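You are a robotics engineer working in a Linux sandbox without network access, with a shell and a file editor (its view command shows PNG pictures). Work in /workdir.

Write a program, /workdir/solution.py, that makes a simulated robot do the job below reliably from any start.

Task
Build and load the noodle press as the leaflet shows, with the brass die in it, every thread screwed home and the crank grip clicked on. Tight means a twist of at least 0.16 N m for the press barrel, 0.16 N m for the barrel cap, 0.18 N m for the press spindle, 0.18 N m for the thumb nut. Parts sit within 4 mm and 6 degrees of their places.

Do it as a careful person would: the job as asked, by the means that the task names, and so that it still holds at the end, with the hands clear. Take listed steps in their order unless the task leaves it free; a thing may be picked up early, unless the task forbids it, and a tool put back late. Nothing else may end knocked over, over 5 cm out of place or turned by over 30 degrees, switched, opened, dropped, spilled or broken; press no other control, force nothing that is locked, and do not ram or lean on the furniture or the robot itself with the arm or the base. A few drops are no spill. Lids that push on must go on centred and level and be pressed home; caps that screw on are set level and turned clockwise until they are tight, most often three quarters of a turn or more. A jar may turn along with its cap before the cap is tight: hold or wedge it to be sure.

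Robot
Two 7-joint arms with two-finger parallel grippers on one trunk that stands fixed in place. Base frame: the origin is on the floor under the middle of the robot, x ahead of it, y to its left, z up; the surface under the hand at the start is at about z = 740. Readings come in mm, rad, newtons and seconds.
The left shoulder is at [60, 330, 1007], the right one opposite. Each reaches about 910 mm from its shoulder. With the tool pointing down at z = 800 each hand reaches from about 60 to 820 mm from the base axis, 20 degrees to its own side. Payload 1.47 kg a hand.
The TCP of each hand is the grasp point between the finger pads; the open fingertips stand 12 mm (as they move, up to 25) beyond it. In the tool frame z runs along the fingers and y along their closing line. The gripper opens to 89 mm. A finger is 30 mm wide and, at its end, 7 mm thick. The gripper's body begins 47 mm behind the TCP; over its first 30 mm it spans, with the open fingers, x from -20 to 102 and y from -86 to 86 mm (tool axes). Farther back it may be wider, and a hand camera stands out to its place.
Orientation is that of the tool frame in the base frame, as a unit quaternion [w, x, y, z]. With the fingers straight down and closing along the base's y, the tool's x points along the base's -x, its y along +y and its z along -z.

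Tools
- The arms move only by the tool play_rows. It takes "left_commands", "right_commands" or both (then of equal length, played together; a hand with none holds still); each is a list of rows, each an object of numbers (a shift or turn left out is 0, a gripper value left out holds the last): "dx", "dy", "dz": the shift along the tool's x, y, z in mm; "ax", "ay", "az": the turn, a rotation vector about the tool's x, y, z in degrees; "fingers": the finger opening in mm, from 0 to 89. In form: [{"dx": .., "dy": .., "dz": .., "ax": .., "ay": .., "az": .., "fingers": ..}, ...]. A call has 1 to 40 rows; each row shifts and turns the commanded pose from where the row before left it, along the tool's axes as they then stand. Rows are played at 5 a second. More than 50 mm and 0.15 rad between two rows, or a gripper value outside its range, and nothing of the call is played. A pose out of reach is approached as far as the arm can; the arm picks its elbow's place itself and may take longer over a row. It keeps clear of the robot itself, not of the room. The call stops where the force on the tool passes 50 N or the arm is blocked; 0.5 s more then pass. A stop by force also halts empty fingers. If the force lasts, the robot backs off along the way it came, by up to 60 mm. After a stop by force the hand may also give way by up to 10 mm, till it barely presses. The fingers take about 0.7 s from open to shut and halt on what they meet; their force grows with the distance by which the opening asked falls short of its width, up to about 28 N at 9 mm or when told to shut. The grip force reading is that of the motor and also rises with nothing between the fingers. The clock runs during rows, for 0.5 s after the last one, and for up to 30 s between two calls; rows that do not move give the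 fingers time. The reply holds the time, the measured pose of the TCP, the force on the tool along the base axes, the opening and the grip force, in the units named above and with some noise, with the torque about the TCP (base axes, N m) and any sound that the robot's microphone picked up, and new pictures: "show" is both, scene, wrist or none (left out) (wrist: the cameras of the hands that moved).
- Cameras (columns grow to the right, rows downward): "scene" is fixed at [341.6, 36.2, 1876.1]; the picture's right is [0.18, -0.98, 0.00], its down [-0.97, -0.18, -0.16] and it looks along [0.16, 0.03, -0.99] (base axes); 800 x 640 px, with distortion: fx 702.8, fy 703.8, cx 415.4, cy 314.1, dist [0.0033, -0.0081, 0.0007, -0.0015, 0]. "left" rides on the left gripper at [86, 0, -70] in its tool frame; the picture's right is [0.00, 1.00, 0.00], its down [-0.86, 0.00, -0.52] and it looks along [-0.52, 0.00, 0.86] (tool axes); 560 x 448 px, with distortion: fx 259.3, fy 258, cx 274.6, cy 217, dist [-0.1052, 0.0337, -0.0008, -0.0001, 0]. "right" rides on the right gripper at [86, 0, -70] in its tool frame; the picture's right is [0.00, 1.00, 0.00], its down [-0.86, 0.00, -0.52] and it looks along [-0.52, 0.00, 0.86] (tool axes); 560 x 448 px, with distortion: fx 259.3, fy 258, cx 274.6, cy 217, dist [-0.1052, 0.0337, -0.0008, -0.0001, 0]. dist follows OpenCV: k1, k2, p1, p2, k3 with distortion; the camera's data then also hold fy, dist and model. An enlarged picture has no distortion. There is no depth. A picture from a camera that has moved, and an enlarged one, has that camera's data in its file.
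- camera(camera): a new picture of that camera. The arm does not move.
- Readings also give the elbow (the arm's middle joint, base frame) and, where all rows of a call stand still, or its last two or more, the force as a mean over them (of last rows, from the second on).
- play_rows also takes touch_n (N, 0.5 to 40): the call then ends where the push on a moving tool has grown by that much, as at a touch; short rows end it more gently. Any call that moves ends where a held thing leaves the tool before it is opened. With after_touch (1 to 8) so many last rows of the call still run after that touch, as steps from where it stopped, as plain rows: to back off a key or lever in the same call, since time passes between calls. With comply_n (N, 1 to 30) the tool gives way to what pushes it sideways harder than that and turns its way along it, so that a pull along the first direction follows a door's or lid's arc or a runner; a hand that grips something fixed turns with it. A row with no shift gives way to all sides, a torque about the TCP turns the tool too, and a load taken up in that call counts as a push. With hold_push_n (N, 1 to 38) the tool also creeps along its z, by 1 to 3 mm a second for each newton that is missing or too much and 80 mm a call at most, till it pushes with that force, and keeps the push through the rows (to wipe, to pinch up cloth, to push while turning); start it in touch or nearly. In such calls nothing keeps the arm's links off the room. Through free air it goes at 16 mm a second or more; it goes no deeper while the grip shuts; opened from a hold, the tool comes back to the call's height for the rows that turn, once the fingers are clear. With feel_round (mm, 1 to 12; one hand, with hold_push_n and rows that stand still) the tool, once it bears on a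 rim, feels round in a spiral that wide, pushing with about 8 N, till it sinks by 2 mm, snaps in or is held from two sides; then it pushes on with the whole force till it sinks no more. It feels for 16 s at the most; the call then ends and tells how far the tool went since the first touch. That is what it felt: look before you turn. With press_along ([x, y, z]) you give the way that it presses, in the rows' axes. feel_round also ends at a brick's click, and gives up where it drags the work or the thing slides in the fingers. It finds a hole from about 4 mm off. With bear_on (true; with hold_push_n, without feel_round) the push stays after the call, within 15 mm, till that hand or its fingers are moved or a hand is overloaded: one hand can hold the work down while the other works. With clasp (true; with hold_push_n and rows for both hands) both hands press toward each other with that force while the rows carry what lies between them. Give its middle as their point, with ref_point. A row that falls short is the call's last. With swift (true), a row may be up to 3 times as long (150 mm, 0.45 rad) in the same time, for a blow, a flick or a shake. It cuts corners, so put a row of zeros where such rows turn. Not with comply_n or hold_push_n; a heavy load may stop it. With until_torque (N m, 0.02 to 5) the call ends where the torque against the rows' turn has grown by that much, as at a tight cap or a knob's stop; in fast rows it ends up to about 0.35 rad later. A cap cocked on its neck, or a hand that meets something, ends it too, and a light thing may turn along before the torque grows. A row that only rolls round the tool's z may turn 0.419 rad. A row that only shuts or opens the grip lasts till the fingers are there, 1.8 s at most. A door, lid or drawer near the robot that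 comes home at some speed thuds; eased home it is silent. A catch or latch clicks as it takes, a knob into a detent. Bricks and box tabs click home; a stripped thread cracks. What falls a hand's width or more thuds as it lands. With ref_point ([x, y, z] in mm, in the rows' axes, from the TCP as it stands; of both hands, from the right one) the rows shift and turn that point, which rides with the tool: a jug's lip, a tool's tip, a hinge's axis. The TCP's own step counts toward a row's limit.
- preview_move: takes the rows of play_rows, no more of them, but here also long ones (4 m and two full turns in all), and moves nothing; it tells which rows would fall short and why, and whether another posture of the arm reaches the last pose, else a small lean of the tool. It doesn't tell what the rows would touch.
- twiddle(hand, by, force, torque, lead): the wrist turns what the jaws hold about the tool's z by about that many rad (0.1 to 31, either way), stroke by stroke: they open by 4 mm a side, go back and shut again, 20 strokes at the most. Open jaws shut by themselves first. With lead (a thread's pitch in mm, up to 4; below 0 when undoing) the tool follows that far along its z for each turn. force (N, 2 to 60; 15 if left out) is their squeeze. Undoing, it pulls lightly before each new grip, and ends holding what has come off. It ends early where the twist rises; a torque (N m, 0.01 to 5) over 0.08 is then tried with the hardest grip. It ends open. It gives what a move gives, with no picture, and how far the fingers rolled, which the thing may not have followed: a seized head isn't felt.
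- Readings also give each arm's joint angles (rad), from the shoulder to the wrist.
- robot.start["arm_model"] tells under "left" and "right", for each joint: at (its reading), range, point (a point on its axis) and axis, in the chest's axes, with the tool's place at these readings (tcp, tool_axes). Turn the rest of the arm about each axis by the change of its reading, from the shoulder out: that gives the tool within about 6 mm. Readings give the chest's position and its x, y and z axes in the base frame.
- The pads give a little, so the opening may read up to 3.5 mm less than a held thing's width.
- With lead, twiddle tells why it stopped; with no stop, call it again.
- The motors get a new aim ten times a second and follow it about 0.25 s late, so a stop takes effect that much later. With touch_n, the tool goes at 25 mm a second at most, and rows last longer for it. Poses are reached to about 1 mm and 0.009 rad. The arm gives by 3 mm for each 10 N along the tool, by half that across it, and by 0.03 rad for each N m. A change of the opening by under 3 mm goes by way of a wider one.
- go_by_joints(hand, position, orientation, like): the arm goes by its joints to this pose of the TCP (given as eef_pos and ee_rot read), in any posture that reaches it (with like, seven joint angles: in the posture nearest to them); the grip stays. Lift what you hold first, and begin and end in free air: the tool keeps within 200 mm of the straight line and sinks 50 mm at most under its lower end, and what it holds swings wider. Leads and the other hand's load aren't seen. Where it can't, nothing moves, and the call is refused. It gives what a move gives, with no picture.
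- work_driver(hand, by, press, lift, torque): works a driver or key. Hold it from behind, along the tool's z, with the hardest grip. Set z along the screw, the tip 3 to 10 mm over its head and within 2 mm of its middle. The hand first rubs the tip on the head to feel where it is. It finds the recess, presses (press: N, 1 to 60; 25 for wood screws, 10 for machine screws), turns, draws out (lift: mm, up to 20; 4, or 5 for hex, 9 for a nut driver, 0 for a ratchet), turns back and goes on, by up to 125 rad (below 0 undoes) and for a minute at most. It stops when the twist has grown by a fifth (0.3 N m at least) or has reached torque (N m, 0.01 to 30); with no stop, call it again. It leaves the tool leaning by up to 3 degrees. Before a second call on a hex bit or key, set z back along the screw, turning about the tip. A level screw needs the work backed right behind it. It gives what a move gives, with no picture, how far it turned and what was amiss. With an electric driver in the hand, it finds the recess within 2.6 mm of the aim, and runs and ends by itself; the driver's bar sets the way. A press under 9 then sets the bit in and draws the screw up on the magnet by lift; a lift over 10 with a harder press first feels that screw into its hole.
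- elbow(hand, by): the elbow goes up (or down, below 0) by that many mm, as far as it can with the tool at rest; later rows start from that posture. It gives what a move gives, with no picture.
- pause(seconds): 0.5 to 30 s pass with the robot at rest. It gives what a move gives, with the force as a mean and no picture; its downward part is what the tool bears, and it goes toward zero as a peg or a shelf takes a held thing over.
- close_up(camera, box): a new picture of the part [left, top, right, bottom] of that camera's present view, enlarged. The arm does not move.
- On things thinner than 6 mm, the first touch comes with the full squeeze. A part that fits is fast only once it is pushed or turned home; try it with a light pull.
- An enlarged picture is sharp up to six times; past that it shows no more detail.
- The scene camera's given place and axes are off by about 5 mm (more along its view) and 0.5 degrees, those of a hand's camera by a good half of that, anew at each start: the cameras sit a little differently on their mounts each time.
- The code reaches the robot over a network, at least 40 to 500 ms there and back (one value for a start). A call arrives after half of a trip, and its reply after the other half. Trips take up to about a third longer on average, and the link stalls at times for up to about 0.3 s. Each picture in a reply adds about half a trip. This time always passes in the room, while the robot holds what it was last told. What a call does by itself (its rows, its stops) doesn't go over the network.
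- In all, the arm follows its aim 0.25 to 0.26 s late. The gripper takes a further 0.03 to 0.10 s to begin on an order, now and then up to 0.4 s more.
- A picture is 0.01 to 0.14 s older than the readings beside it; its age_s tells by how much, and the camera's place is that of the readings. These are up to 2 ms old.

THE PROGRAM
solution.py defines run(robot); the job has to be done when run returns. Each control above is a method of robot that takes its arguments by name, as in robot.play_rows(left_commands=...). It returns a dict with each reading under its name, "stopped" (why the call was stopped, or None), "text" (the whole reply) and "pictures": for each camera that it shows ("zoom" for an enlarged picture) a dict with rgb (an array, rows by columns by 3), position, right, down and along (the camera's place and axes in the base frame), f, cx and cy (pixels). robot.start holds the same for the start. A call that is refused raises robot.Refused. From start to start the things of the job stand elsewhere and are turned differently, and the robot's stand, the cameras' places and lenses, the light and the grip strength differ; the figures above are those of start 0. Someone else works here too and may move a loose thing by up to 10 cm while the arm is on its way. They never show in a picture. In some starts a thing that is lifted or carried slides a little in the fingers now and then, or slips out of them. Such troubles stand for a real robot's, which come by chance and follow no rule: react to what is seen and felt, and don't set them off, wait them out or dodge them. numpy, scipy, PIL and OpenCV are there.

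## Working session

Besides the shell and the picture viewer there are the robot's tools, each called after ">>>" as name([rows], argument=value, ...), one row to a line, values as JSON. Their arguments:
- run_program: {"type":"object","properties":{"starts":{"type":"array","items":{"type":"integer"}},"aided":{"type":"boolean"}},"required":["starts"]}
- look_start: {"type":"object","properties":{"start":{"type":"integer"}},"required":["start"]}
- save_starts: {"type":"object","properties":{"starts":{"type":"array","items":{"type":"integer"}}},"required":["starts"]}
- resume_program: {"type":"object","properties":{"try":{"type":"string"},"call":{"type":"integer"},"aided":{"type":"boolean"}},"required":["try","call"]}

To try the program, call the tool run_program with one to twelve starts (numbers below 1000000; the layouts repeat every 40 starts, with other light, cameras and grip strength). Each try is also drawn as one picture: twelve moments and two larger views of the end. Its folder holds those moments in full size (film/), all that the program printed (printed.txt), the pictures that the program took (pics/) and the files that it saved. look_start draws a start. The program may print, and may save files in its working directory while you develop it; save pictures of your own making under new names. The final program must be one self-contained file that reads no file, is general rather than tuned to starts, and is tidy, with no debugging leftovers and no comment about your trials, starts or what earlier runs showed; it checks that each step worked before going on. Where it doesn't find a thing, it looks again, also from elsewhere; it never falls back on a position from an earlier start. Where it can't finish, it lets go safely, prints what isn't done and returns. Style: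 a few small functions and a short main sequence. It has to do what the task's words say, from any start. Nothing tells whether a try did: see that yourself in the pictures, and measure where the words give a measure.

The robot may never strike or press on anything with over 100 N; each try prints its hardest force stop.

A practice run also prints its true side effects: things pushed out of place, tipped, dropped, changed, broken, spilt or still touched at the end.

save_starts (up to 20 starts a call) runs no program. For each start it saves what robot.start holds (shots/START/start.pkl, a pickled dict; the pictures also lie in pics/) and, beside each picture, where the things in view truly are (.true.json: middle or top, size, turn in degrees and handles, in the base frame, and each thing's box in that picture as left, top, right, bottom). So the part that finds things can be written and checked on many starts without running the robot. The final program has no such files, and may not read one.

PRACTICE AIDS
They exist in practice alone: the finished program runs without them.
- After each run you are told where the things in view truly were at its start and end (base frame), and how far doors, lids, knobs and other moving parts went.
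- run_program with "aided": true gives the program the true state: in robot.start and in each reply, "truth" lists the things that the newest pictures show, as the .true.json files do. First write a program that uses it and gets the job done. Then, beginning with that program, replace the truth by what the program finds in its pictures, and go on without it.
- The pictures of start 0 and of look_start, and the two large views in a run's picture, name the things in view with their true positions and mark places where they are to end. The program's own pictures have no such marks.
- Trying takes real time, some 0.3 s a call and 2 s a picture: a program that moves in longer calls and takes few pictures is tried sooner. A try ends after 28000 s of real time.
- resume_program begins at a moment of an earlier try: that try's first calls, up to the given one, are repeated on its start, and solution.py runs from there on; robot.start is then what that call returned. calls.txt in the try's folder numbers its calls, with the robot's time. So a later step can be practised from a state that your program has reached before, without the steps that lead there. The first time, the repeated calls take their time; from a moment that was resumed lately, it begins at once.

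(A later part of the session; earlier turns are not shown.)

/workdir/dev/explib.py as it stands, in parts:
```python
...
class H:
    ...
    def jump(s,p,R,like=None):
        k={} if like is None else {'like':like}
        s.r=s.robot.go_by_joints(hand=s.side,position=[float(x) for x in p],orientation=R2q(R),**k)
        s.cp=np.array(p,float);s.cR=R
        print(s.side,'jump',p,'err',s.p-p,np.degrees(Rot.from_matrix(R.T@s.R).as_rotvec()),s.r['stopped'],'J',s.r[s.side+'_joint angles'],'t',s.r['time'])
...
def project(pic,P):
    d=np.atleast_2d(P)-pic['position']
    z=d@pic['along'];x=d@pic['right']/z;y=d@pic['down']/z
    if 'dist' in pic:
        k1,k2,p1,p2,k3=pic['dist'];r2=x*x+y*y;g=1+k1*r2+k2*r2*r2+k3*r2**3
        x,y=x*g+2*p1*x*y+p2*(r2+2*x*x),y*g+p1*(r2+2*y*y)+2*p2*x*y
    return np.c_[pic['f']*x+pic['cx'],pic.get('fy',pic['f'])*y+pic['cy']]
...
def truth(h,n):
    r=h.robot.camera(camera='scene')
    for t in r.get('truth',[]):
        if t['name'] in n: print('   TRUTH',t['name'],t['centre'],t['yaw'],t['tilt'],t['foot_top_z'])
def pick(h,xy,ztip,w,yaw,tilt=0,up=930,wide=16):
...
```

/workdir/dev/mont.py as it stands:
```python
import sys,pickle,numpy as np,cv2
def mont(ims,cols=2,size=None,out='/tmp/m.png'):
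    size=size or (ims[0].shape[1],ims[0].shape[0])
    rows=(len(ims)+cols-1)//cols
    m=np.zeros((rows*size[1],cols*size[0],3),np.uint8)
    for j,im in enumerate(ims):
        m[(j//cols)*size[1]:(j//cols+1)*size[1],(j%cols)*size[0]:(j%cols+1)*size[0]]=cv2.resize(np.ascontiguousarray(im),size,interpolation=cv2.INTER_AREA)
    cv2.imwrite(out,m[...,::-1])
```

View /tmp/m.png

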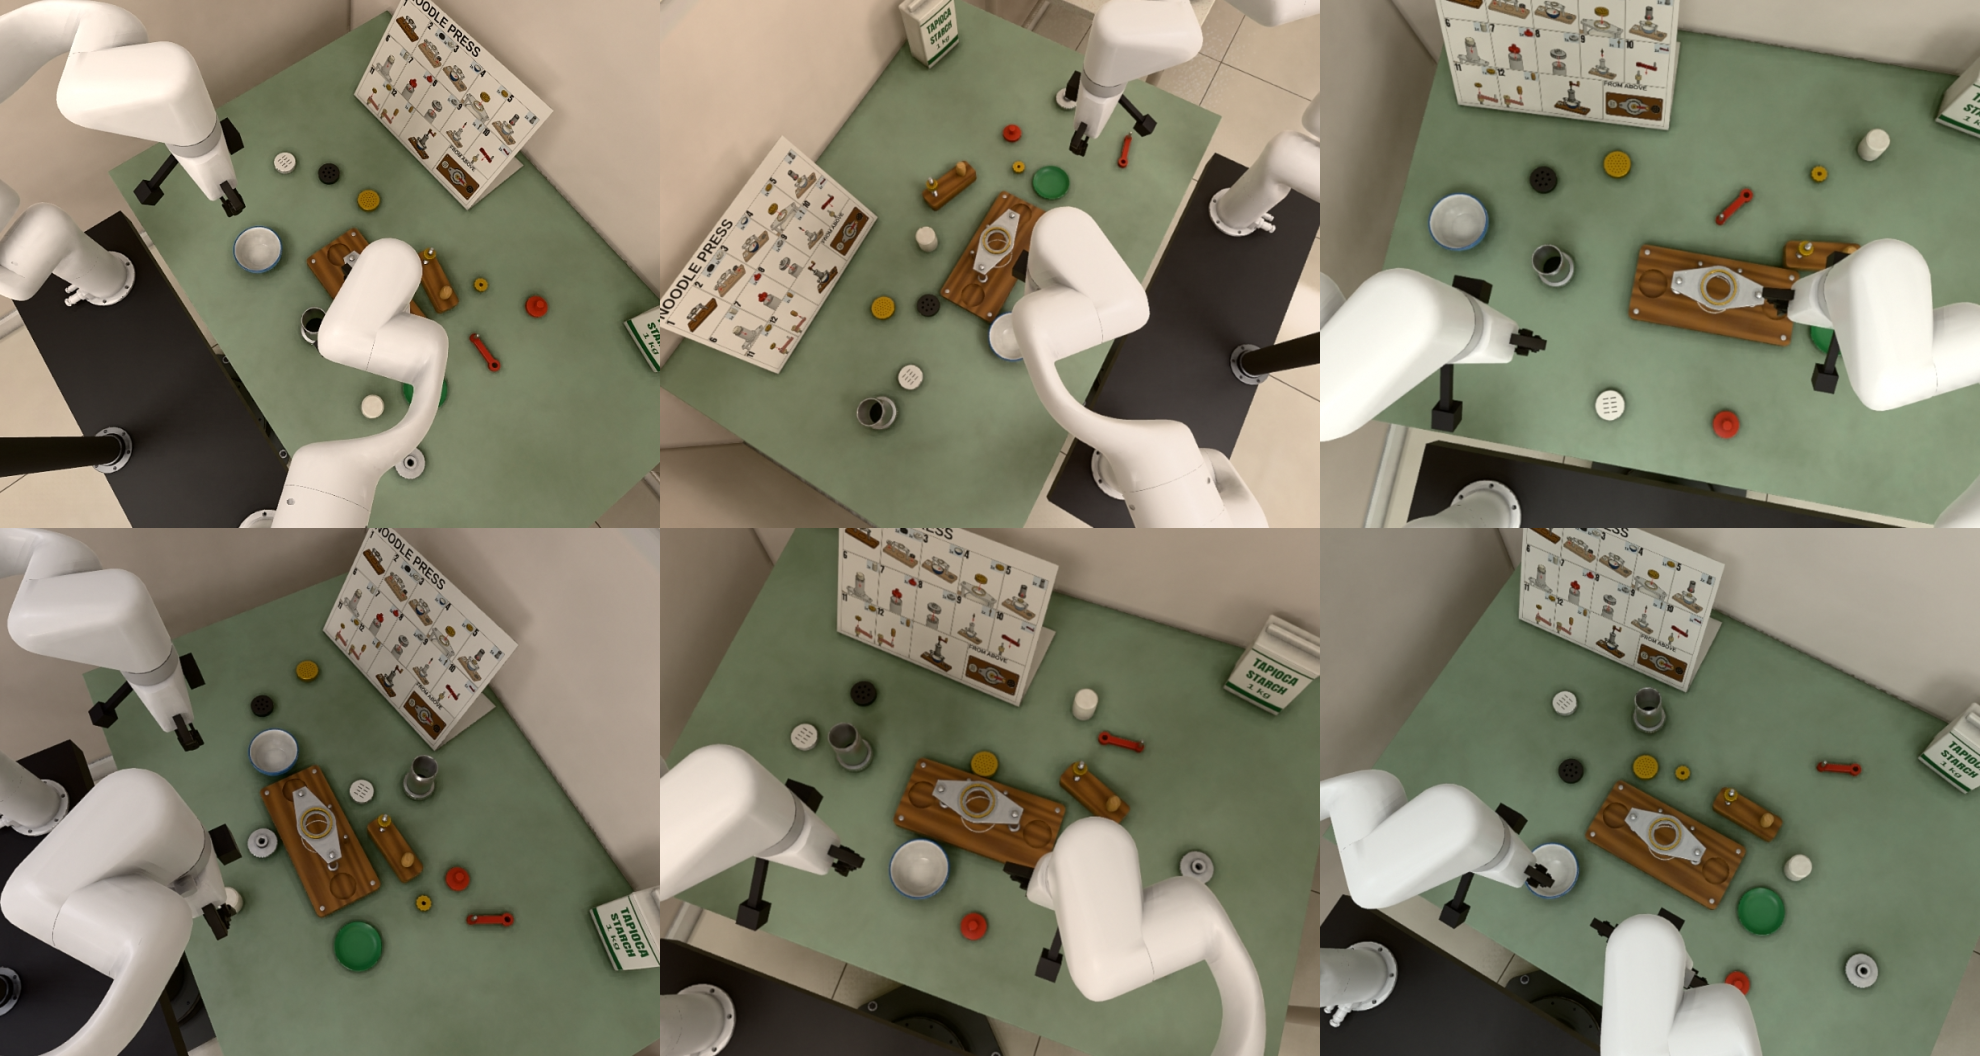

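```bash
cd /workdir/dev; cat > data.py <<'E'
import pickle,json,glob,numpy as np
def shots(s):
    d=pickle.load(open(f'/workdir/shots/{s}/start.pkl','rb'))
    out={}
    for cam,p in d['pictures'].items():
        t=json.load(open(glob.glob(f'/workdir/shots/{s}/pics/*{cam}.true.json')[0]))
        T=[v for v in t.values() if isinstance(v,list)][0]
        out[cam]=(p,{x['name']:x for x in T})
    return d,out
def layout(s):
    d,o=shots(s); T={}
    for c in o: T.update(o[c][1])
    return T
E
python - <<'E'
from data import *
from explib import project
from mont import mont
import cv2
F={}
for s in range(20):
    d,o=shots(s)
    print(s,len(layout(s)),set(t['foot_top_z'][0] for t in layout(s).values()),end=' ')
    for cam,(p,T) in o.items():
        im=p['rgb'].astype(np.float32)+4
        g=np.array([(x,y,740) for x in range(300,850,15) for y in range(-500,500,15)],float)
        ok=((g-p['position'])@p['along'])>50
        u=project(p,g[ok]).round().astype(int); u=u[(u[:,0]>=0)&(u[:,1]>=0)&(u[:,0]<im.shape[1])&(u[:,1]<im.shape[0])]
        c=im[u[:,1],u[:,0]]; c=c[(c[:,1]>1.04*c[:,0])&(c[:,1]>1.1*c[:,2])]
        ref=np.median(c,0); print(ref.astype(int),end='')
        L=np.log(im/ref); f=np.dstack([L[...,0]-L[...,1],L[...,2]-L[...,1],L[...,1]])
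        F.setdefault('table',[]).append(np.c_[np.log(c/ref)[:,0]-np.log(c/ref)[:,1],np.log(c/ref)[:,2]-np.log(c/ref)[:,1],np.log(c/ref)[:,1]])
        for n,t in T.items():
            l,tp,r,b=t['box']; F.setdefault(n,[]).append(f[tp:b,l:r].reshape(-1,3))
    print()
ims=[]
for n,v in F.items():
    v=np.concatenate(v)
    for k,(X,Y,rx,ry) in enumerate([(v[:,0],v[:,1],(-1,2),(-2,1)),((v[:,0]+v[:,1])/2,v[:,2],(-.75,.75),(-2,1))]):
        H=np.histogram2d(Y,X,120,[ry,rx])[0][::-1]; H=np.sqrt(H/H.max())**.8
        im=cv2.applyColorMap((cv2.resize(H,(300,300),interpolation=0)*255).astype(np.uint8),cv2.COLORMAP_INFERNO)[...,::-1].copy()
        for i in range(1,6): im[i*50,::4]=150; im[::4,i*50]=150
        cv2.putText(im,n,(5,18),0,.6,(255,255,255)); ims.append(im)
mont(ims,6)
E
```

```text
0 14 {746.0, 770.0, 740.0} [93 99 74][136 147 113]Traceback (most recent call last):
  File "<stdin>", line 19, in <module>
KeyError: 'box'
```

View /tmp/m.png

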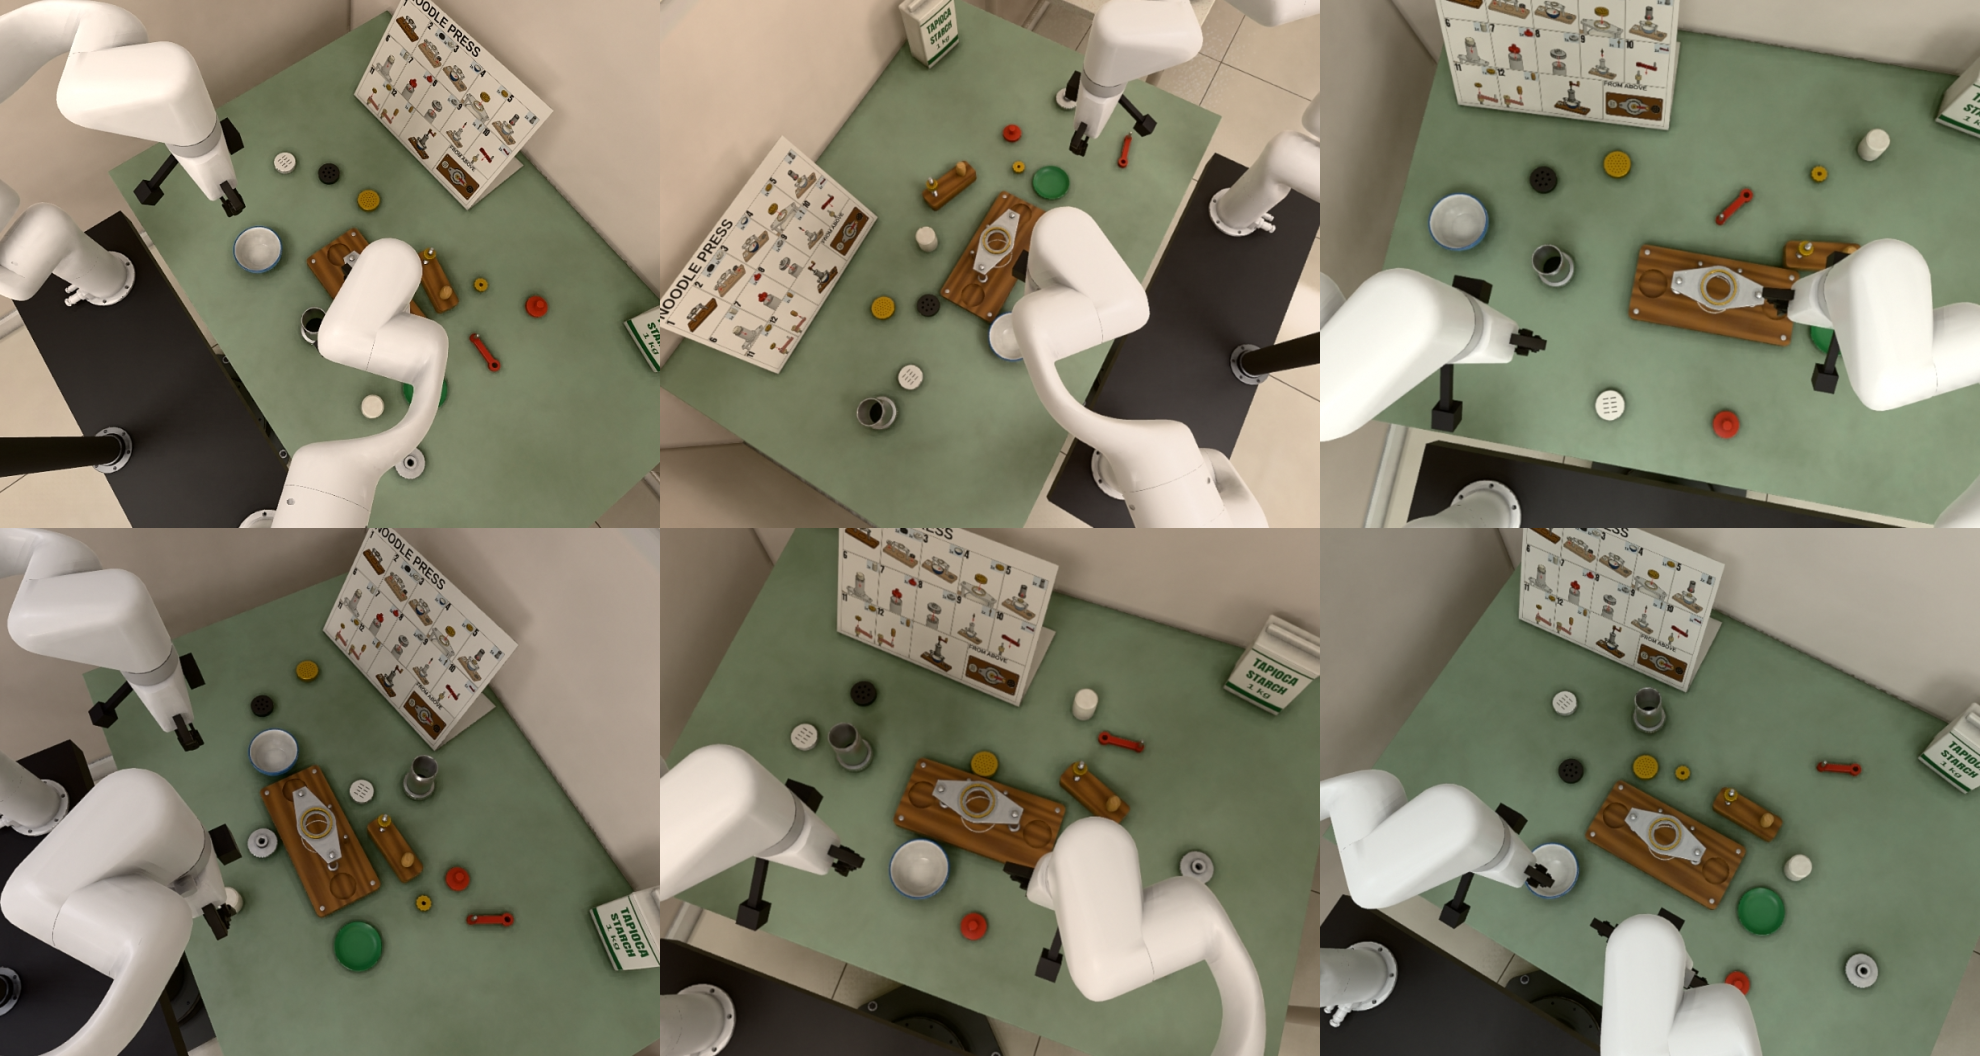

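View /workdir/start0/pics/000_scene.png

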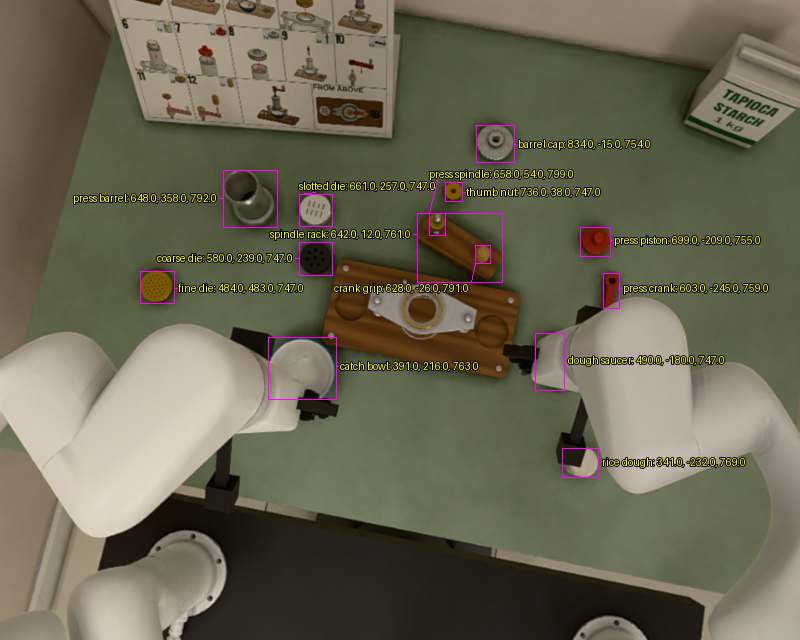

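```bash
cd /workdir/dev; cat > colstat.py <<'E'
from data import *
from explib import project
from mont import mont
import cv2
F={}
for s in range(20):
    d,o=shots(s)
    print(s,len(layout(s)),set(t['foot_top_z'][0] for t in layout(s).values()),end=' ')
    for cam,(p,T) in o.items():
        im=p['rgb'].astype(np.float32)+4
        g=np.array([(x,y,740) for x in range(300,850,15) for y in range(-500,500,15)],float)
        dd=g-p['position']; ok=(dd@p['along'])>.55*np.linalg.norm(dd,axis=1)
        u=project(p,g[ok]).round().astype(int); u=u[(u[:,0]>=0)&(u[:,1]>=0)&(u[:,0]<im.shape[1])&(u[:,1]<im.shape[0])]
        c=im[u[:,1],u[:,0]]; c=c[(c[:,1]>1.0*c[:,0])&(c[:,1]>1.1*c[:,2])]
        ref=np.median(c,0); print(ref.astype(int),end='')
        L=np.log(im/ref); f=np.dstack([L[...,0]-L[...,1],L[...,2]-L[...,1],L[...,1]])
        F.setdefault('table',[]).append(np.c_[np.log(c/ref)[:,0]-np.log(c/ref)[:,1],np.log(c/ref)[:,2]-np.log(c/ref)[:,1],np.log(c/ref)[:,1]])
        for n,t in T.items():
            if 'box' in t:
                l,tp,r,b=t['box']; F.setdefault(n,[]).append(f[tp:b,l:r].reshape(-1,3))
    print()
ims=[]
for n,v in F.items():
    v=np.concatenate(v)
    for k,(X,Y,rx,ry) in enumerate([(v[:,0],v[:,1],(-1,2),(-2,1)),((v[:,0]+v[:,1])/2,v[:,2],(-.75,.75),(-2,1))]):
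        H=np.histogram2d(Y,X,120,[ry,rx])[0][::-1]; H=np.sqrt(H/H.max())**.8
        im=cv2.applyColorMap((cv2.resize(H,(300,300),interpolation=0)*255).astype(np.uint8),cv2.COLORMAP_INFERNO)[...,::-1].copy()
        for i in range(1,6): im[i*50,::4]=150; im[::4,i*50]=150
        cv2.putText(im,n,(5,18),0,.6,(255,255,255)); ims.append(im)
mont(ims,6)
E
python colstat.py
```

```text
0 14 {746.0, 770.0, 740.0} [93 99 74][136 146 112][148 155 118]
1 14 {746.0, 770.0, 740.0} [116 123  94][122 135 108][122 132 106]
2 13 {746.0, 770.0, 740.0} [129 138 110][151 154 120][149 158 126]
3 14 {746.0, 770.0, 740.0} [107 117  86][109 124  95][110 121  96]
4 14 {746.0, 770.0, 740.0} [124 129  99][182 197 160][141 147 113]
5 13 {746.0, 770.0, 740.0} [ 90 106  83][116 138 112][115 131 105]
6 14 {746.0, 770.0, 740.0} [113 127 101][130 144 112][123 147 121]
7 12 {746.0, 770.0, 740.0} [89 99 79][108 115  89][110 123 101]
8 13 {746.0, 770.0, 740.0} [109 119  88][139 148 112][135 139 104]
9 14 {746.0, 770.0, 740.0} [124 139 110][142 149 118][134 147 121]
10 14 {746.0, 770.0, 740.0} [110 121  98][147 160 132][148 163 136]
11 14 {746.0, 770.0, 740.0} [104 120  99][137 149 119][126 134 105]
12 13 {746.0, 770.0, 740.0} [ 95 104  82][129 140 112][105 116  93]
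13 14 {746.0, 770.0, 740.0} [100 108  83][142 151 119][129 142 115]
14 14 {746.0, 770.0, 740.0} [106 114  89][164 177 141][152 160 126]
15 14 {746.0, 770.0, 740.0} [100 108  81][109 121  96][ 98 105  82]
16 14 {746.0, 770.0, 740.0} [125 135 107][130 143 115][80 93 75]
17 12 {746.0, 770.0, 740.0} [117 128 101][118 122  94][123 129  99]
18 13 {746.0, 770.0, 740.0} [103 117  93][123 132 104][129 146 118]
19 14 {746.0, 770.0, 740.0} [131 146 117][145 156 124][148 164 132]
```

View /tmp/m.png

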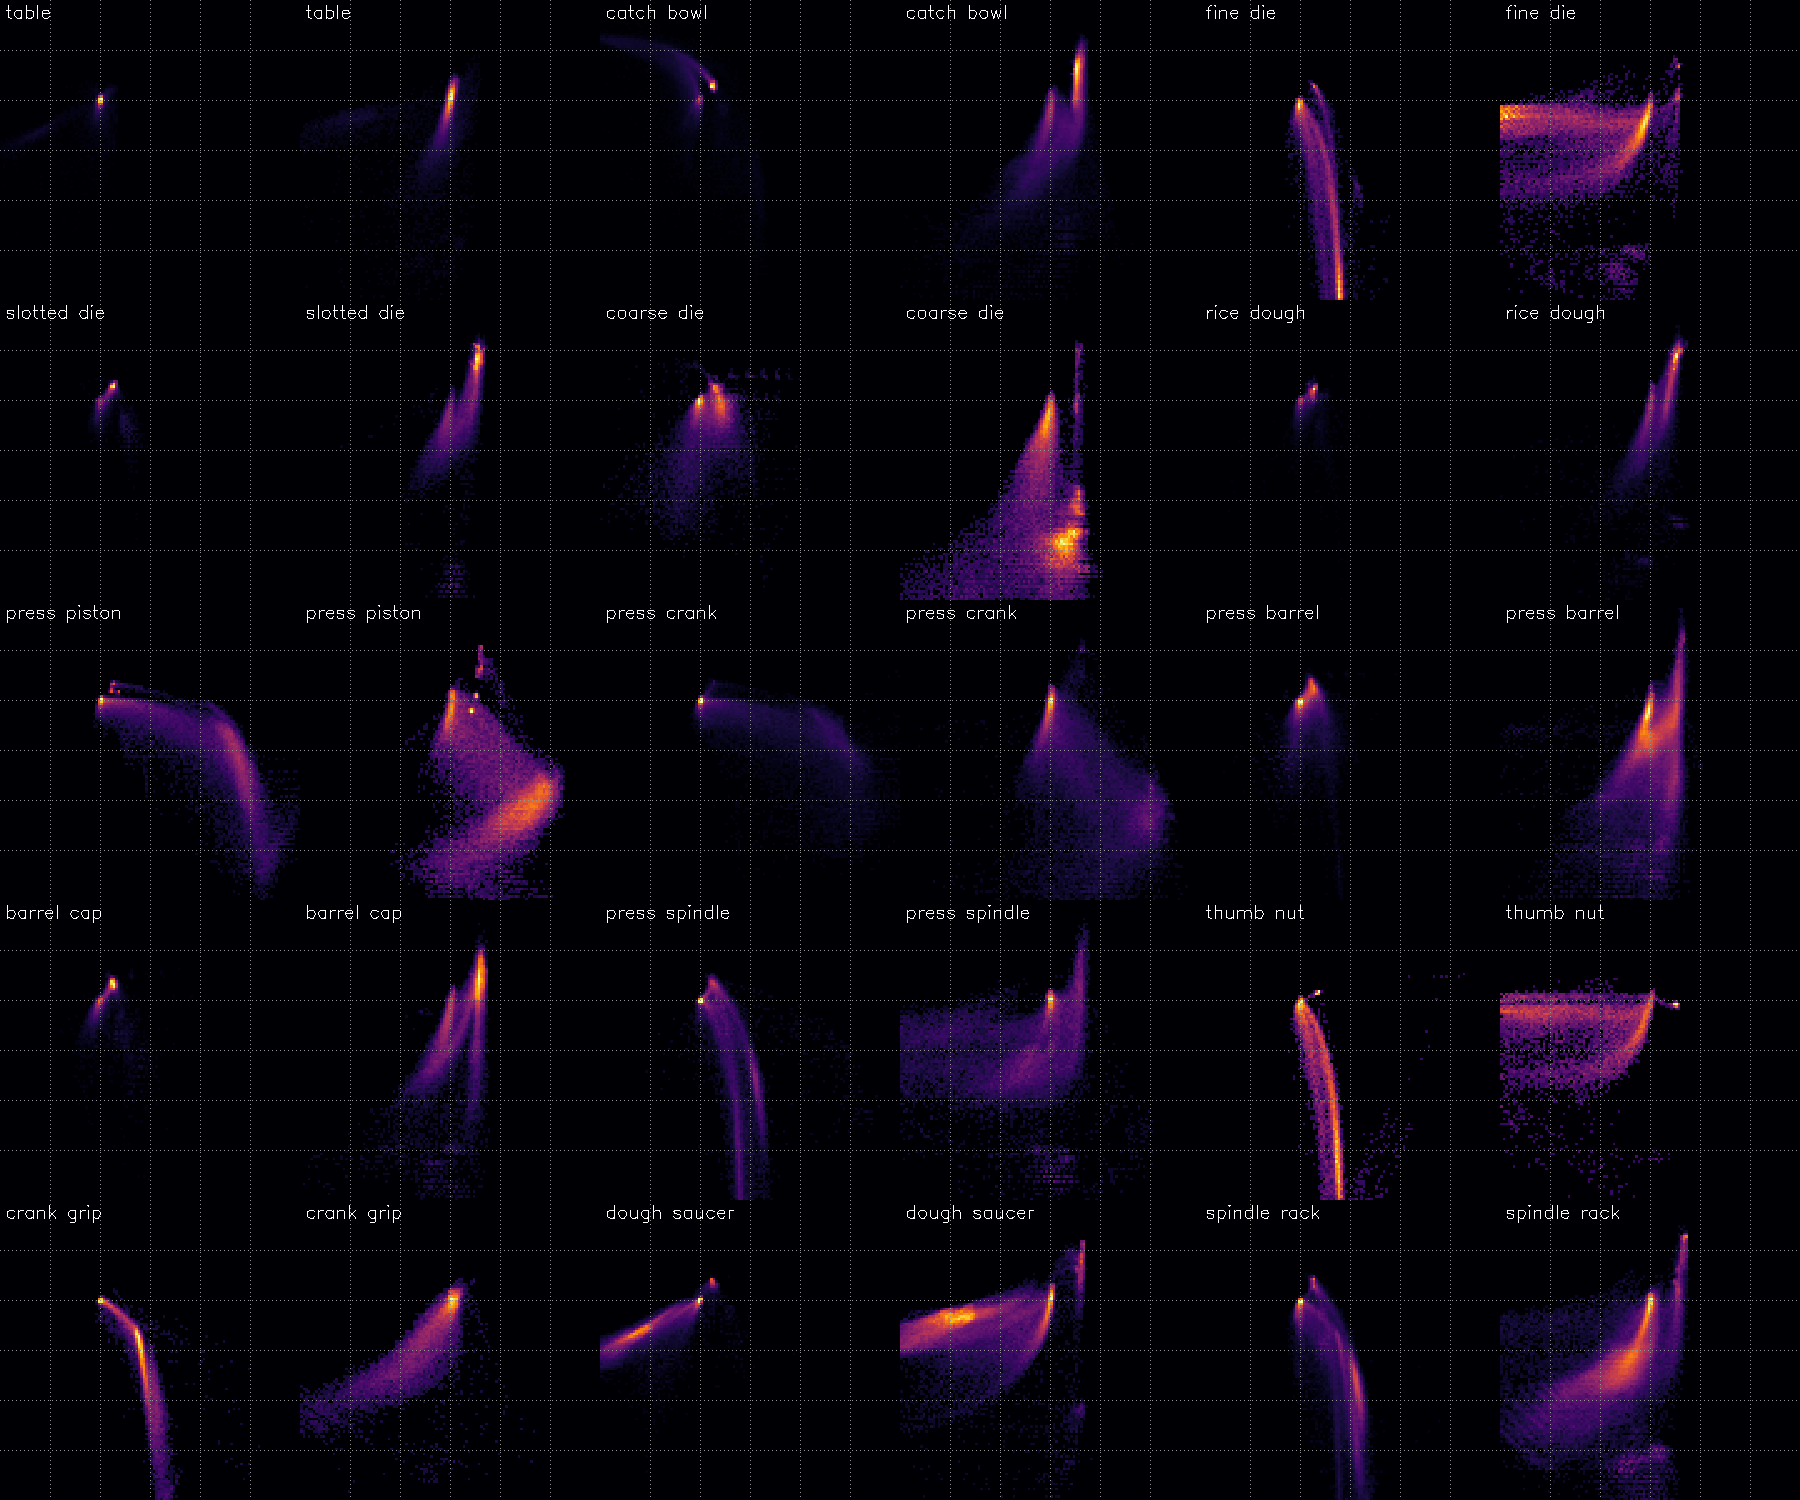

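```bash
mkdir -p /workdir/src; cd /workdir/src; cat > a_head.py <<'E'
"""Builds and loads the noodle press. Lengths are in mm, angles in degrees, forces in N."""
import itertools
from dataclasses import dataclass

import cv2
import numpy as np
from scipy.ndimage import gaussian_filter1d, map_coordinates
from scipy.optimize import least_squares
from scipy.spatial.transform import Rotation

TABLE, BOARD = 740.0, 760.0
UP = np.array([0.0, 0.0, 1.0])


class Trouble(Exception):
    """A step did not work as it should."""


# ---------------------------------------------------------------- geometry

def frame(place=(0, 0, 0), yaw=0.0, pitch=0.0, roll=0.0):
    """The 4 x 4 pose with this place and these turns about z, y and x."""
    pose = np.eye(4)
    pose[:3, :3] = Rotation.from_euler("ZYX", [yaw, pitch, roll], degrees=True).as_matrix()
    pose[:3, 3] = place
    return pose


def twist(motion):
    """The pose for a small motion: three shifts, then a rotation vector."""
    pose = frame(motion[:3])
    pose[:3, :3] = Rotation.from_rotvec(motion[3:], degrees=True).as_matrix()
    return pose


def apply(pose, points):
    return np.asarray(points, float) @ pose[:3, :3].T + pose[:3, 3]


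def heading(vector):
    return np.degrees(np.arctan2(vector[1], vector[0]))


def wrap(angle):
    return (angle + 180) % 360 - 180


def length(vectors):
    return np.linalg.norm(vectors, axis=-1)


# A shape is a list of convex pieces, each a colour and its corner points.

def ring(radius, z, x=0.0, y=0.0):
    turn = np.linspace(0, 2 * np.pi, 48, endpoint=False)
    return np.c_[x + radius * np.cos(turn), y + radius * np.sin(turn), np.full(48, z)]


def disc(colour, radius, z, x=0.0, y=0.0):
    return [(colour, ring(radius, z, x, y))]


def drum(colour, radius, low, high, top=None, bevel=0.0, x=0.0):
    side = np.vstack([ring(radius - bevel, low, x), ring(radius, low + bevel, x),
                      ring(radius, high - bevel, x), ring(radius - bevel, high, x)])
    return (disc(colour, radius - bevel, low, x) + [(colour, side)]
            + disc(top or colour, radius - bevel, high, x))


def block(colour, xs, ys, zs):
    return [(colour, np.array(list(itertools.product(xs, ys, zs)), float))]


def moved(shape, pose):
    return [(colour, apply(pose, points)) for colour, points in shape]


E
cat > b_shapes.py <<'E'
# ---------------------------------------------------------------- the things

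SHAPES = {
    "slotted die": drum("grey", 26, 0, 14, "slotted", 0.5),
    "coarse die": drum("black", 26, 0, 14, bevel=0.5),
    "fine die": drum("brass", 26, 0, 14, bevel=0.5),
    "catch bowl": [("blue", np.vstack([ring(32, 0), ring(47, 20), ring(52.5, 46)]))]
                  + disc("grey", 50.5, 46),
    "press barrel": drum("steel", 34.5, 0, 17) + drum("steel", 26.7, 17, 105)[1:]
                    + disc("steel", 24.5, 105.1),
    "rice dough": drum("grey", 22.5, 0, 58, "plain", 3),
    "press piston": drum("red", 23.5, 0, 11, bevel=0.5) + drum("red", 8, 11, 31, bevel=0.5)[1:],
    "barrel cap": drum("steel", 30.5, 0, 16.3, "grey", 0.5) + drum("grey", 12, 16.3, 28)[1:]
                  + disc("hole", 6.35, 28.1),
    "press spindle": drum("steel", 6, 0, 61.5) + drum("brass", 13, 61.5, 80)
                     + drum("steel", 5.4, 80, 89)[1:] + drum("steel", 4, 89, 107, bevel=0.7)[1:],
    "press crank": block("red", (10, 63), (-7, 7), (2, 10)) + drum("red", 11, 0, 12)
                   + disc("hole", 5.5, 12.1) + drum("red", 9, 0, 12, x=70)
                   + drum("steel", 4, 12, 39, bevel=1.2, x=70)[1:],
    "thumb nut": drum("brass", 15, 0, 15, bevel=0.5) + disc("hole", 4.2, 15.1),
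    "crank grip": [("beech", np.vstack([ring(8.8, 0), ring(11.4, 14), ring(11.4, 30), ring(8, 42)]))]
                  + disc("beech", 8, 42),
    "saucer": drum("green", 46, 0, 14),
    "stand": block("wood", (-68, 68), (-148, 148), (-20, 0))
             + [("grey", np.vstack([ring(36, 85), ring(12, 85, y=69), ring(12, 85, y=-69)]))]
             + disc("any", 30, 91.6),
}
IN_RACK = {"press spindle": frame((44.6, 0, 6)), "crank grip": frame((-40.5, 0, 30))}
SHAPES["rack"] = (block("wood", (-70, 70), (-25, 25), (0, 30))
                  + moved(SHAPES["press spindle"][3:], IN_RACK["press spindle"])
                  + moved(SHAPES["crank grip"], IN_RACK["crank grip"]))


E
cat > c_vision.py <<'E'
# ---------------------------------------------------------------- seeing

CELL = 1.5                                      # side of a pixel in a plan view
AREA = np.array([[180, -740], [1080, 740]])     # the part of the table that is searched


class View:
    """A picture with its camera's pose; `mount` corrects that pose in the camera's own axes."""

    def __init__(self, picture, mount=np.eye(4), hand=()):
        self.picture, self.hand = picture, list(hand)
        self.given = frame(picture["position"])
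        self.given[:3, :3] = np.transpose([picture[k] for k in ("right", "down", "along")])
        self.pose = self.given @ mount

    def pixels(self, points):
        p = self.picture
        local = apply(np.linalg.inv(self.pose), points)
        depth = np.maximum(local[..., 2], 0.5 * length(local[..., :2]) + 1e-6)
        x, y = local[..., 0] / depth, local[..., 1] / depth
        k1, k2, p1, p2, k3 = p.get("dist", np.zeros(5))
        r2 = x * x + y * y
        scale = 1 + r2 * (k1 + r2 * (k2 + r2 * k3))
        u = x * scale + 2 * p1 * x * y + p2 * (r2 + 2 * x * x)
        v = y * scale + 2 * p2 * x * y + p1 * (r2 + 2 * y * y)
        return np.stack([p["f"] * u + p["cx"], p.get("fy", p["f"]) * v + p["cy"]], -1)

    def cast(self, points, level):
        """Where the lines of sight through these points meet the plane z = level."""
        eye = self.pose[:3, 3]
        rays = points - eye
        return eye[:2] + rays[..., :2] * (eye[2] - level) / np.maximum(-rays[..., 2:], 20)

    def paint(self, shape, project, size):
        """A picture of the shape's piece numbers; -1 is the background."""
        canvas = np.full(size, -1, np.int16)
        distance = [length(points.mean(0) - self.pose[:3, 3]) for _, points in shape]
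        for i in np.argsort(distance)[::-1]:
            hull = cv2.convexHull(np.int32(np.clip(project(shape[i][1]), -3000, 3000) * 16))
            cv2.fillConvexPoly(canvas, hull, int(i), shift=4)
        return canvas


class Plan:
    """A view of the table as seen from above, sorted into colours."""

    def __init__(self, view):
        self.view = view
        cells = np.meshgrid(*[np.arange(*span, CELL) for span in AREA.T])
        where = view.pixels(np.dstack([*cells, np.full_like(cells[0], TABLE)])).astype(np.float32)
        rgb = view.picture["rgb"].astype(np.float32) + 4
        rgb[view.paint(view.hand, view.pixels, rgb.shape[:2]) >= 0] = np.nan
        rgb = cv2.remap(rgb, where, None, cv2.INTER_LINEAR, borderValue=(np.nan,) * 3)
        sample = rgb[::4, ::4].reshape(-1, 3)
        sample = sample[(sample[:, 1] > sample[:, 0]) & (sample[:, 1] > 1.1 * sample[:, 2])]
        if len(sample) < 50:
            raise Trouble("the table is not in view")
        self.seen = ~np.isnan(rgb[..., 0])
        self.colours = sort_colours(np.log(rgb / np.median(sample, 0)))

    def cells(self, points):
        return (self.view.cast(points, TABLE) - AREA[0]) / CELL

    def slide(self, shape, pose, reach):
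        """Slides the shape by up to `reach` to where it matches best: (score from 0 to 1, pose)."""
        shape = moved(shape, pose)
        corners = np.vstack([points for _, points in shape])
        eye = self.view.pose[2, 3]
        zoom = (eye - TABLE) / max(eye - corners[:, 2].mean(), 20)
        outline, margin = self.cells(corners), int(reach * zoom / CELL)
        low = outline.min(0).astype(int) - 6
        size = outline.max(0).astype(int) + 7 - low
        if size.max() > 400:
            return 0.0, pose
        pieces = self.view.paint(shape, lambda points: self.cells(points) - low, size[::-1])
        body = np.uint8(pieces >= 0)
        border = cv2.dilate(body, round_brush(5)) - cv2.dilate(body, round_brush(1))
        masks = {}
        for i, (colour, _) in enumerate(shape):
            masks[colour] = masks.get(colour, False) | (pieces == i)
        weights = {colour: mask.sum() ** 0.5 for colour, mask in masks.items() if mask.any()}

        def share(colour, mask):
            window = cv2.warpAffine(self.colours[colour], np.c_[np.eye(2), margin - low],
                                    tuple(size + 2 * margin))
            return cv2.matchTemplate(window, np.uint8(mask), cv2.TM_CCORR) / mask.sum()

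        main = max(weights, key=weights.get)
        score = sum(w * share(c, masks[c]) for c, w in weights.items()) / sum(weights.values())
        score = score * (0.8 + 0.2 * share("table", border)) - 0.7 * share(main, border)
        _, best, _, cell = cv2.minMaxLoc(score)
        return best, frame((*(np.array(cell) - margin) * CELL / zoom, 0)) @ pose

    def search(self, shape, rests, centre=AREA.mean(0), radius=900, tile=90):
        """The matches of a shape near `centre`, best first; `rests` are its poses at x = y = 0."""
        corners = np.vstack([points for _, points in shape])
        main = max(shape, key=lambda piece: np.ptp(piece[1], axis=0)[:2].prod())[0]
        present = cv2.boxFilter(self.colours[main], cv2.CV_32F, (int(1.5 * tile / CELL),) * 2,
                                normalize=False) * CELL ** 2
        found = []
        steps = np.arange(-(radius // tile), radius // tile + 1) * tile
        for spot in np.array(list(itertools.product(steps, steps))) + centre[:2]:
            poses = [frame((*spot, 0)) @ rest for rest in rests]
            column, row = self.cells(apply(poses[0], corners.mean(0))).astype(int)
            if 0 <= row < present.shape[0] and 0 <= column < present.shape[1] and present[row, column] > 120:
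                found.append(max((self.slide(shape, pose, 0.6 * tile) for pose in poses), key=first))
        found = sorted(found, key=first, reverse=True)[:6]
        for _ in range(2):
            found = [self.slide(shape, pose, 12) for _, pose in found]
        return sorted(found, key=first, reverse=True)


def first(items):
    return items[0]


def round_brush(radius):
    return cv2.getStructuringElement(cv2.MORPH_ELLIPSE, (2 * radius + 1,) * 2)


def sort_colours(log_rgb):
    """Masks by colour name, from the log of each channel over the table's."""
    light = np.nan_to_num(log_rgb[..., 1])
    red, blue = log_rgb[..., 0] - light, log_rgb[..., 2] - light
    pale = (red > -0.03) & (red < 0.28) & (blue > -0.2)
    black = (light < -1.05) & (red < 0.4)
    grey = pale & (red + blue > 0.12) & ~black
    marks = cv2.morphologyEx(light, cv2.MORPH_BLACKHAT, round_brush(2)) > 0.16
    inside = cv2.erode(cv2.morphologyEx(np.uint8(grey), cv2.MORPH_CLOSE, round_brush(2)), round_brush(2))
    marked = cv2.dilate(marks & inside, round_brush(6)) > 0
    white = grey & (light > 0)
    brass = (blue < -0.5) & (red > 0.1) & (red < 0.3 - 0.12 * blue)
    table = (abs(red) < 0.08) & (blue > -0.45) & (blue < 0.12) & ~grey & ~black
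    masks = dict(
        table=table, grey=grey, black=black, brass=brass, any=red == red,
        slotted=marked & (inside > 0) | marked & white, plain=white & ~marked,
        steel=grey | black | pale & (red > 0.05) & (blue > -0.1),
        hole=light < cv2.GaussianBlur(light, (0, 0), 6) - 0.15,
        red=red > 0.75 - 0.15 * blue,
        wood=(red > 0.35) & (red < 0.75 - 0.15 * blue) & (blue < -0.2) & ~brass,
        beech=(red > 0.25) & (red < 0.58) & (blue < -0.15) & (light > -0.45) & ~brass,
        blue=(blue > 0.2) & (red < 0.05), green=(red < -0.25) & (blue < 0))
    return {name: np.uint8(mask) for name, mask in masks.items()}


E
cat > /workdir/dev/build.sh <<'E'
#!/bin/bash
# build.sh [extra files]: concatenates src/*.py into dev/core.py and solution.py (+ extras)
cd /workdir; cat src/[a-z]_*.py > dev/core.py; cat dev/core.py "$@" > solution.py
E
chmod +x /workdir/dev/build.sh; cd /workdir/dev; ./build.sh; cat > tdet.py <<'E'
import sys,time
from core import *
from data import *
from mont import mont
np.set_printoptions(precision=2,suppress=True,linewidth=200)
def rests(n):
    if n=='stand': return [frame((0,0,BOARD),y) for y in (-10,0,10)]
    if n in('rack','press crank'): return [frame((0,0,TABLE),y) for y in range(0,360,15)]
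    if n in IN_RACK: return [frame((0,0,TABLE+IN_RACK[n][2,3]))]
    return [frame((0,0,TABLE))]
TN={'saucer':'dough saucer','rack':'spindle rack'}
cam=sys.argv[1]; S=eval(sys.argv[2]) if len(sys.argv)>2 else range(20)
res={}
for s in S:
    d,o=shots(s); p,T=o[cam]; L=layout(s); t0=time.time()
    plan=Plan(View(p))
    for n,sh in SHAPES.items():
        f=plan.search(sh,rests(n)); t=L.get(TN.get(n,n))
        if n=='stand':
            if 'dough saucer' not in L: continue
            c=np.array(L['dough saucer']['centre'][:2])+[25,230]
        elif t is None: continue
        else: c=np.array(t['centre'][:2])
        pos=lambda P: apply(P,[34 if n=='press crank' else 0,0,0])[:2]
        good=max([a for a,P in f if length(pos(P)-c)<22]+[0]); bad=max([(a,tuple(pos(P).round())) for a,P in f if length(pos(P)-c)>=35]+[(0,(0,0))])
        who=min(L,key=lambda k:length(np.array(L[k]['centre'][:2])-bad[1])); who=who if length(np.array(L[who]['centre'][:2])-bad[1])<35 else '?'
        res.setdefault(n,[]).append((s,good,bad[0],who,TN.get(n,n) in T or n=='stand'))
    print(s,round(time.time()-t0,1),end='; ',flush=True)
print()
for n,v in res.items():
    print(f'{n:14}good',' '.join(f'{int(g*100):3d}'+(' ' if vis else '*') for s,g,b,w,vis in v)); print(' '*14+'bad ',' '.join(f'{int(b*100):3d} ' for s,g,b,w,vis in v), sorted(set(w for s,g,b,w,vis in v if b>.45)))
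E
python tdet.py scene
```

```text
0 13.2; 1 14.5; 2 14.5; 3 15.7; 4 18.8; 5 16.5; 6 15.4; 7 14.3; 8 15.0; 9 12.5; 10 16.0; 11 12.2; 12 17.7; 13 14.4; 14 12.3; 15 14.9; 16 14.4; 17 13.7; 18 17.7; 19 19.0; 
slotted die   good  78   81   83   81   78   80   81   79    0   80   80   80   79   80   79   81   78   80   82   77 
              bad   86   65   84   86   61   78   84   87   87   53   85   70   74   58   82   72   65   65   67   78  ['?', 'barrel cap']
coarse die    good  88   88    0   88   88   89   88   89   84   90   85   90   82   87   77   88   74   92   89   76 
              bad   65   67   50   80   74   78   82   75   57   78   65   58   66   58   68   70   78   72   68   66  ['?', 'press barrel', 'rice dough']
fine die      good  98   97   98   98   98   95   33   97   96   99   22   93   95   95   98   85   82   97   97   93 
              bad   35   33   34   34   32   32   31   32   33   33    8   30   34   32   37   23   31   31   20   36  []
catch bowl    good  53   91   92   71   48   88   93   89   94   91   94   30   89   90   93   86   90   93   58    0 
              bad    0   20   24   33    0   19   21   38    0    0   20    0    0   38   24   36    4    0   31    6  []
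press barrel  good  75   54   74   64   82    0   65    0   62   68    0   68   72   80   74   65   71   91   69   69 
              bad   53   54   56   49   53   56   51   49   52   57   52   58   57   51   55   50   70   79   57   52  ['?', 'barrel cap', 'catch bowl', 'rice dough', 'slotted die']
rice dough    good   0   93   93   94   88    0   93   94   96   91   76   91   48   91    0   96   92   87   94   93 
              bad   60   54   69   50   52   49   50   50   46   62   50   52   52   53   54   56   51   54   63   55  ['?', 'slotted die']
press piston  good  86   86   84   88   80   87   84   90   87   86   86   63   88   86   80   90   45   87   56   88 
              bad   39   37   36   38   34   38   37   37   35   35   41   36   38   37   37   39   36   36   38   37  []
barrel cap    good  83   62   84   83   47   82   78   80   80    0   80   75   79   42   84   66   90   94   88   73 
              bad   59   61   62   60   59   57   60   58   61   64   59   59   58   58   60   66   64   59   59   63  ['?', 'rice dough', 'slotted die']
press spindle good  56   56   57   57   58   55   62   52   57   53    0   58   53   57   56   60   60   51   55   52 
              bad   53   50   49   54   52   45   50   48   52   48   42   48   58   52   44   40   45   53   53   52  ['?', 'catch bowl', 'thumb nut']
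press crank   good  64   73   64   64   69   62   57   51   74   61   65   64   70   62   63   71   74   72   67   62 
              bad   39   41   41   39   39   40   38   40   37   39   40   42   39   39   39   39   42   39   43   41  []
thumb nut     good  88   83   83   83   81   82   77   83   85   84    0   74   88   83   77    0   80   81   83   78 
              bad   45   51   45   52   57   53   53   42   54   45   42   51   44   49   52   48   50   55   46   56  ['?', 'fine die', 'press spindle', 'spindle rack']
crank grip    good  74   73   77   75   60   70   75   77   75    0   64   54   76   68   56   73   74   72   72   67 
              bad   33    8   42   15   43   15   14   17   31   49    8   23   47   10   28   36   22   39   45   25  ['?']
saucer        good   0   14   96    0   91   69    0   94   19   88    0   96    0    0    0    0   97   90 
              bad    7   11    0   11    0   13    8   10   19    0   23   12   14    8   10    9   11    0  []
stand         good  85   52   80   60   79   62   64   43   81   54   59   86   60   87   74   79   85   78 
              bad   43   43   43   45   43   43   48   42   45   43   53   48   45   43   43   43   43   43  ['?']
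rack          good  68   70   64   72   55   44   52   74   75   74   68   79   73 
              bad   33   35   30   31   29   36   31   33   30   36   37   32   40  []
```

```bash
cd /workdir/dev; cat > vcol.py <<'E'
import sys
from core import *
from data import *
from mont import mont
COL=dict(table=(0,110,0),steel=(90,90,120),grey=(170,170,170),plain=(255,255,255),slotted=(255,150,255),black=(40,40,40),wood=(140,70,20),beech=(230,170,110),brass=(255,230,0),red=(255,0,0),blue=(0,60,255),green=(0,255,120))
def colmap(plan):
    im=np.zeros(plan.seen.shape+(3,),np.uint8); im[plan.seen]=(0,200,255)
    for k,c in COL.items(): im[plan.colours[k]>0]=c
    return im
if __name__=='__main__':
    ims=[]
    for a in sys.argv[1:]:
        s,cam=a.split(':'); d,o=shots(int(s)); ims.append(colmap(Plan(View(o[cam][0]))))
    mont(ims,3)
E
python vcol.py 0:scene 7:scene 15:scene 4:left 16:right 9:left
```

```text
(no output)
```

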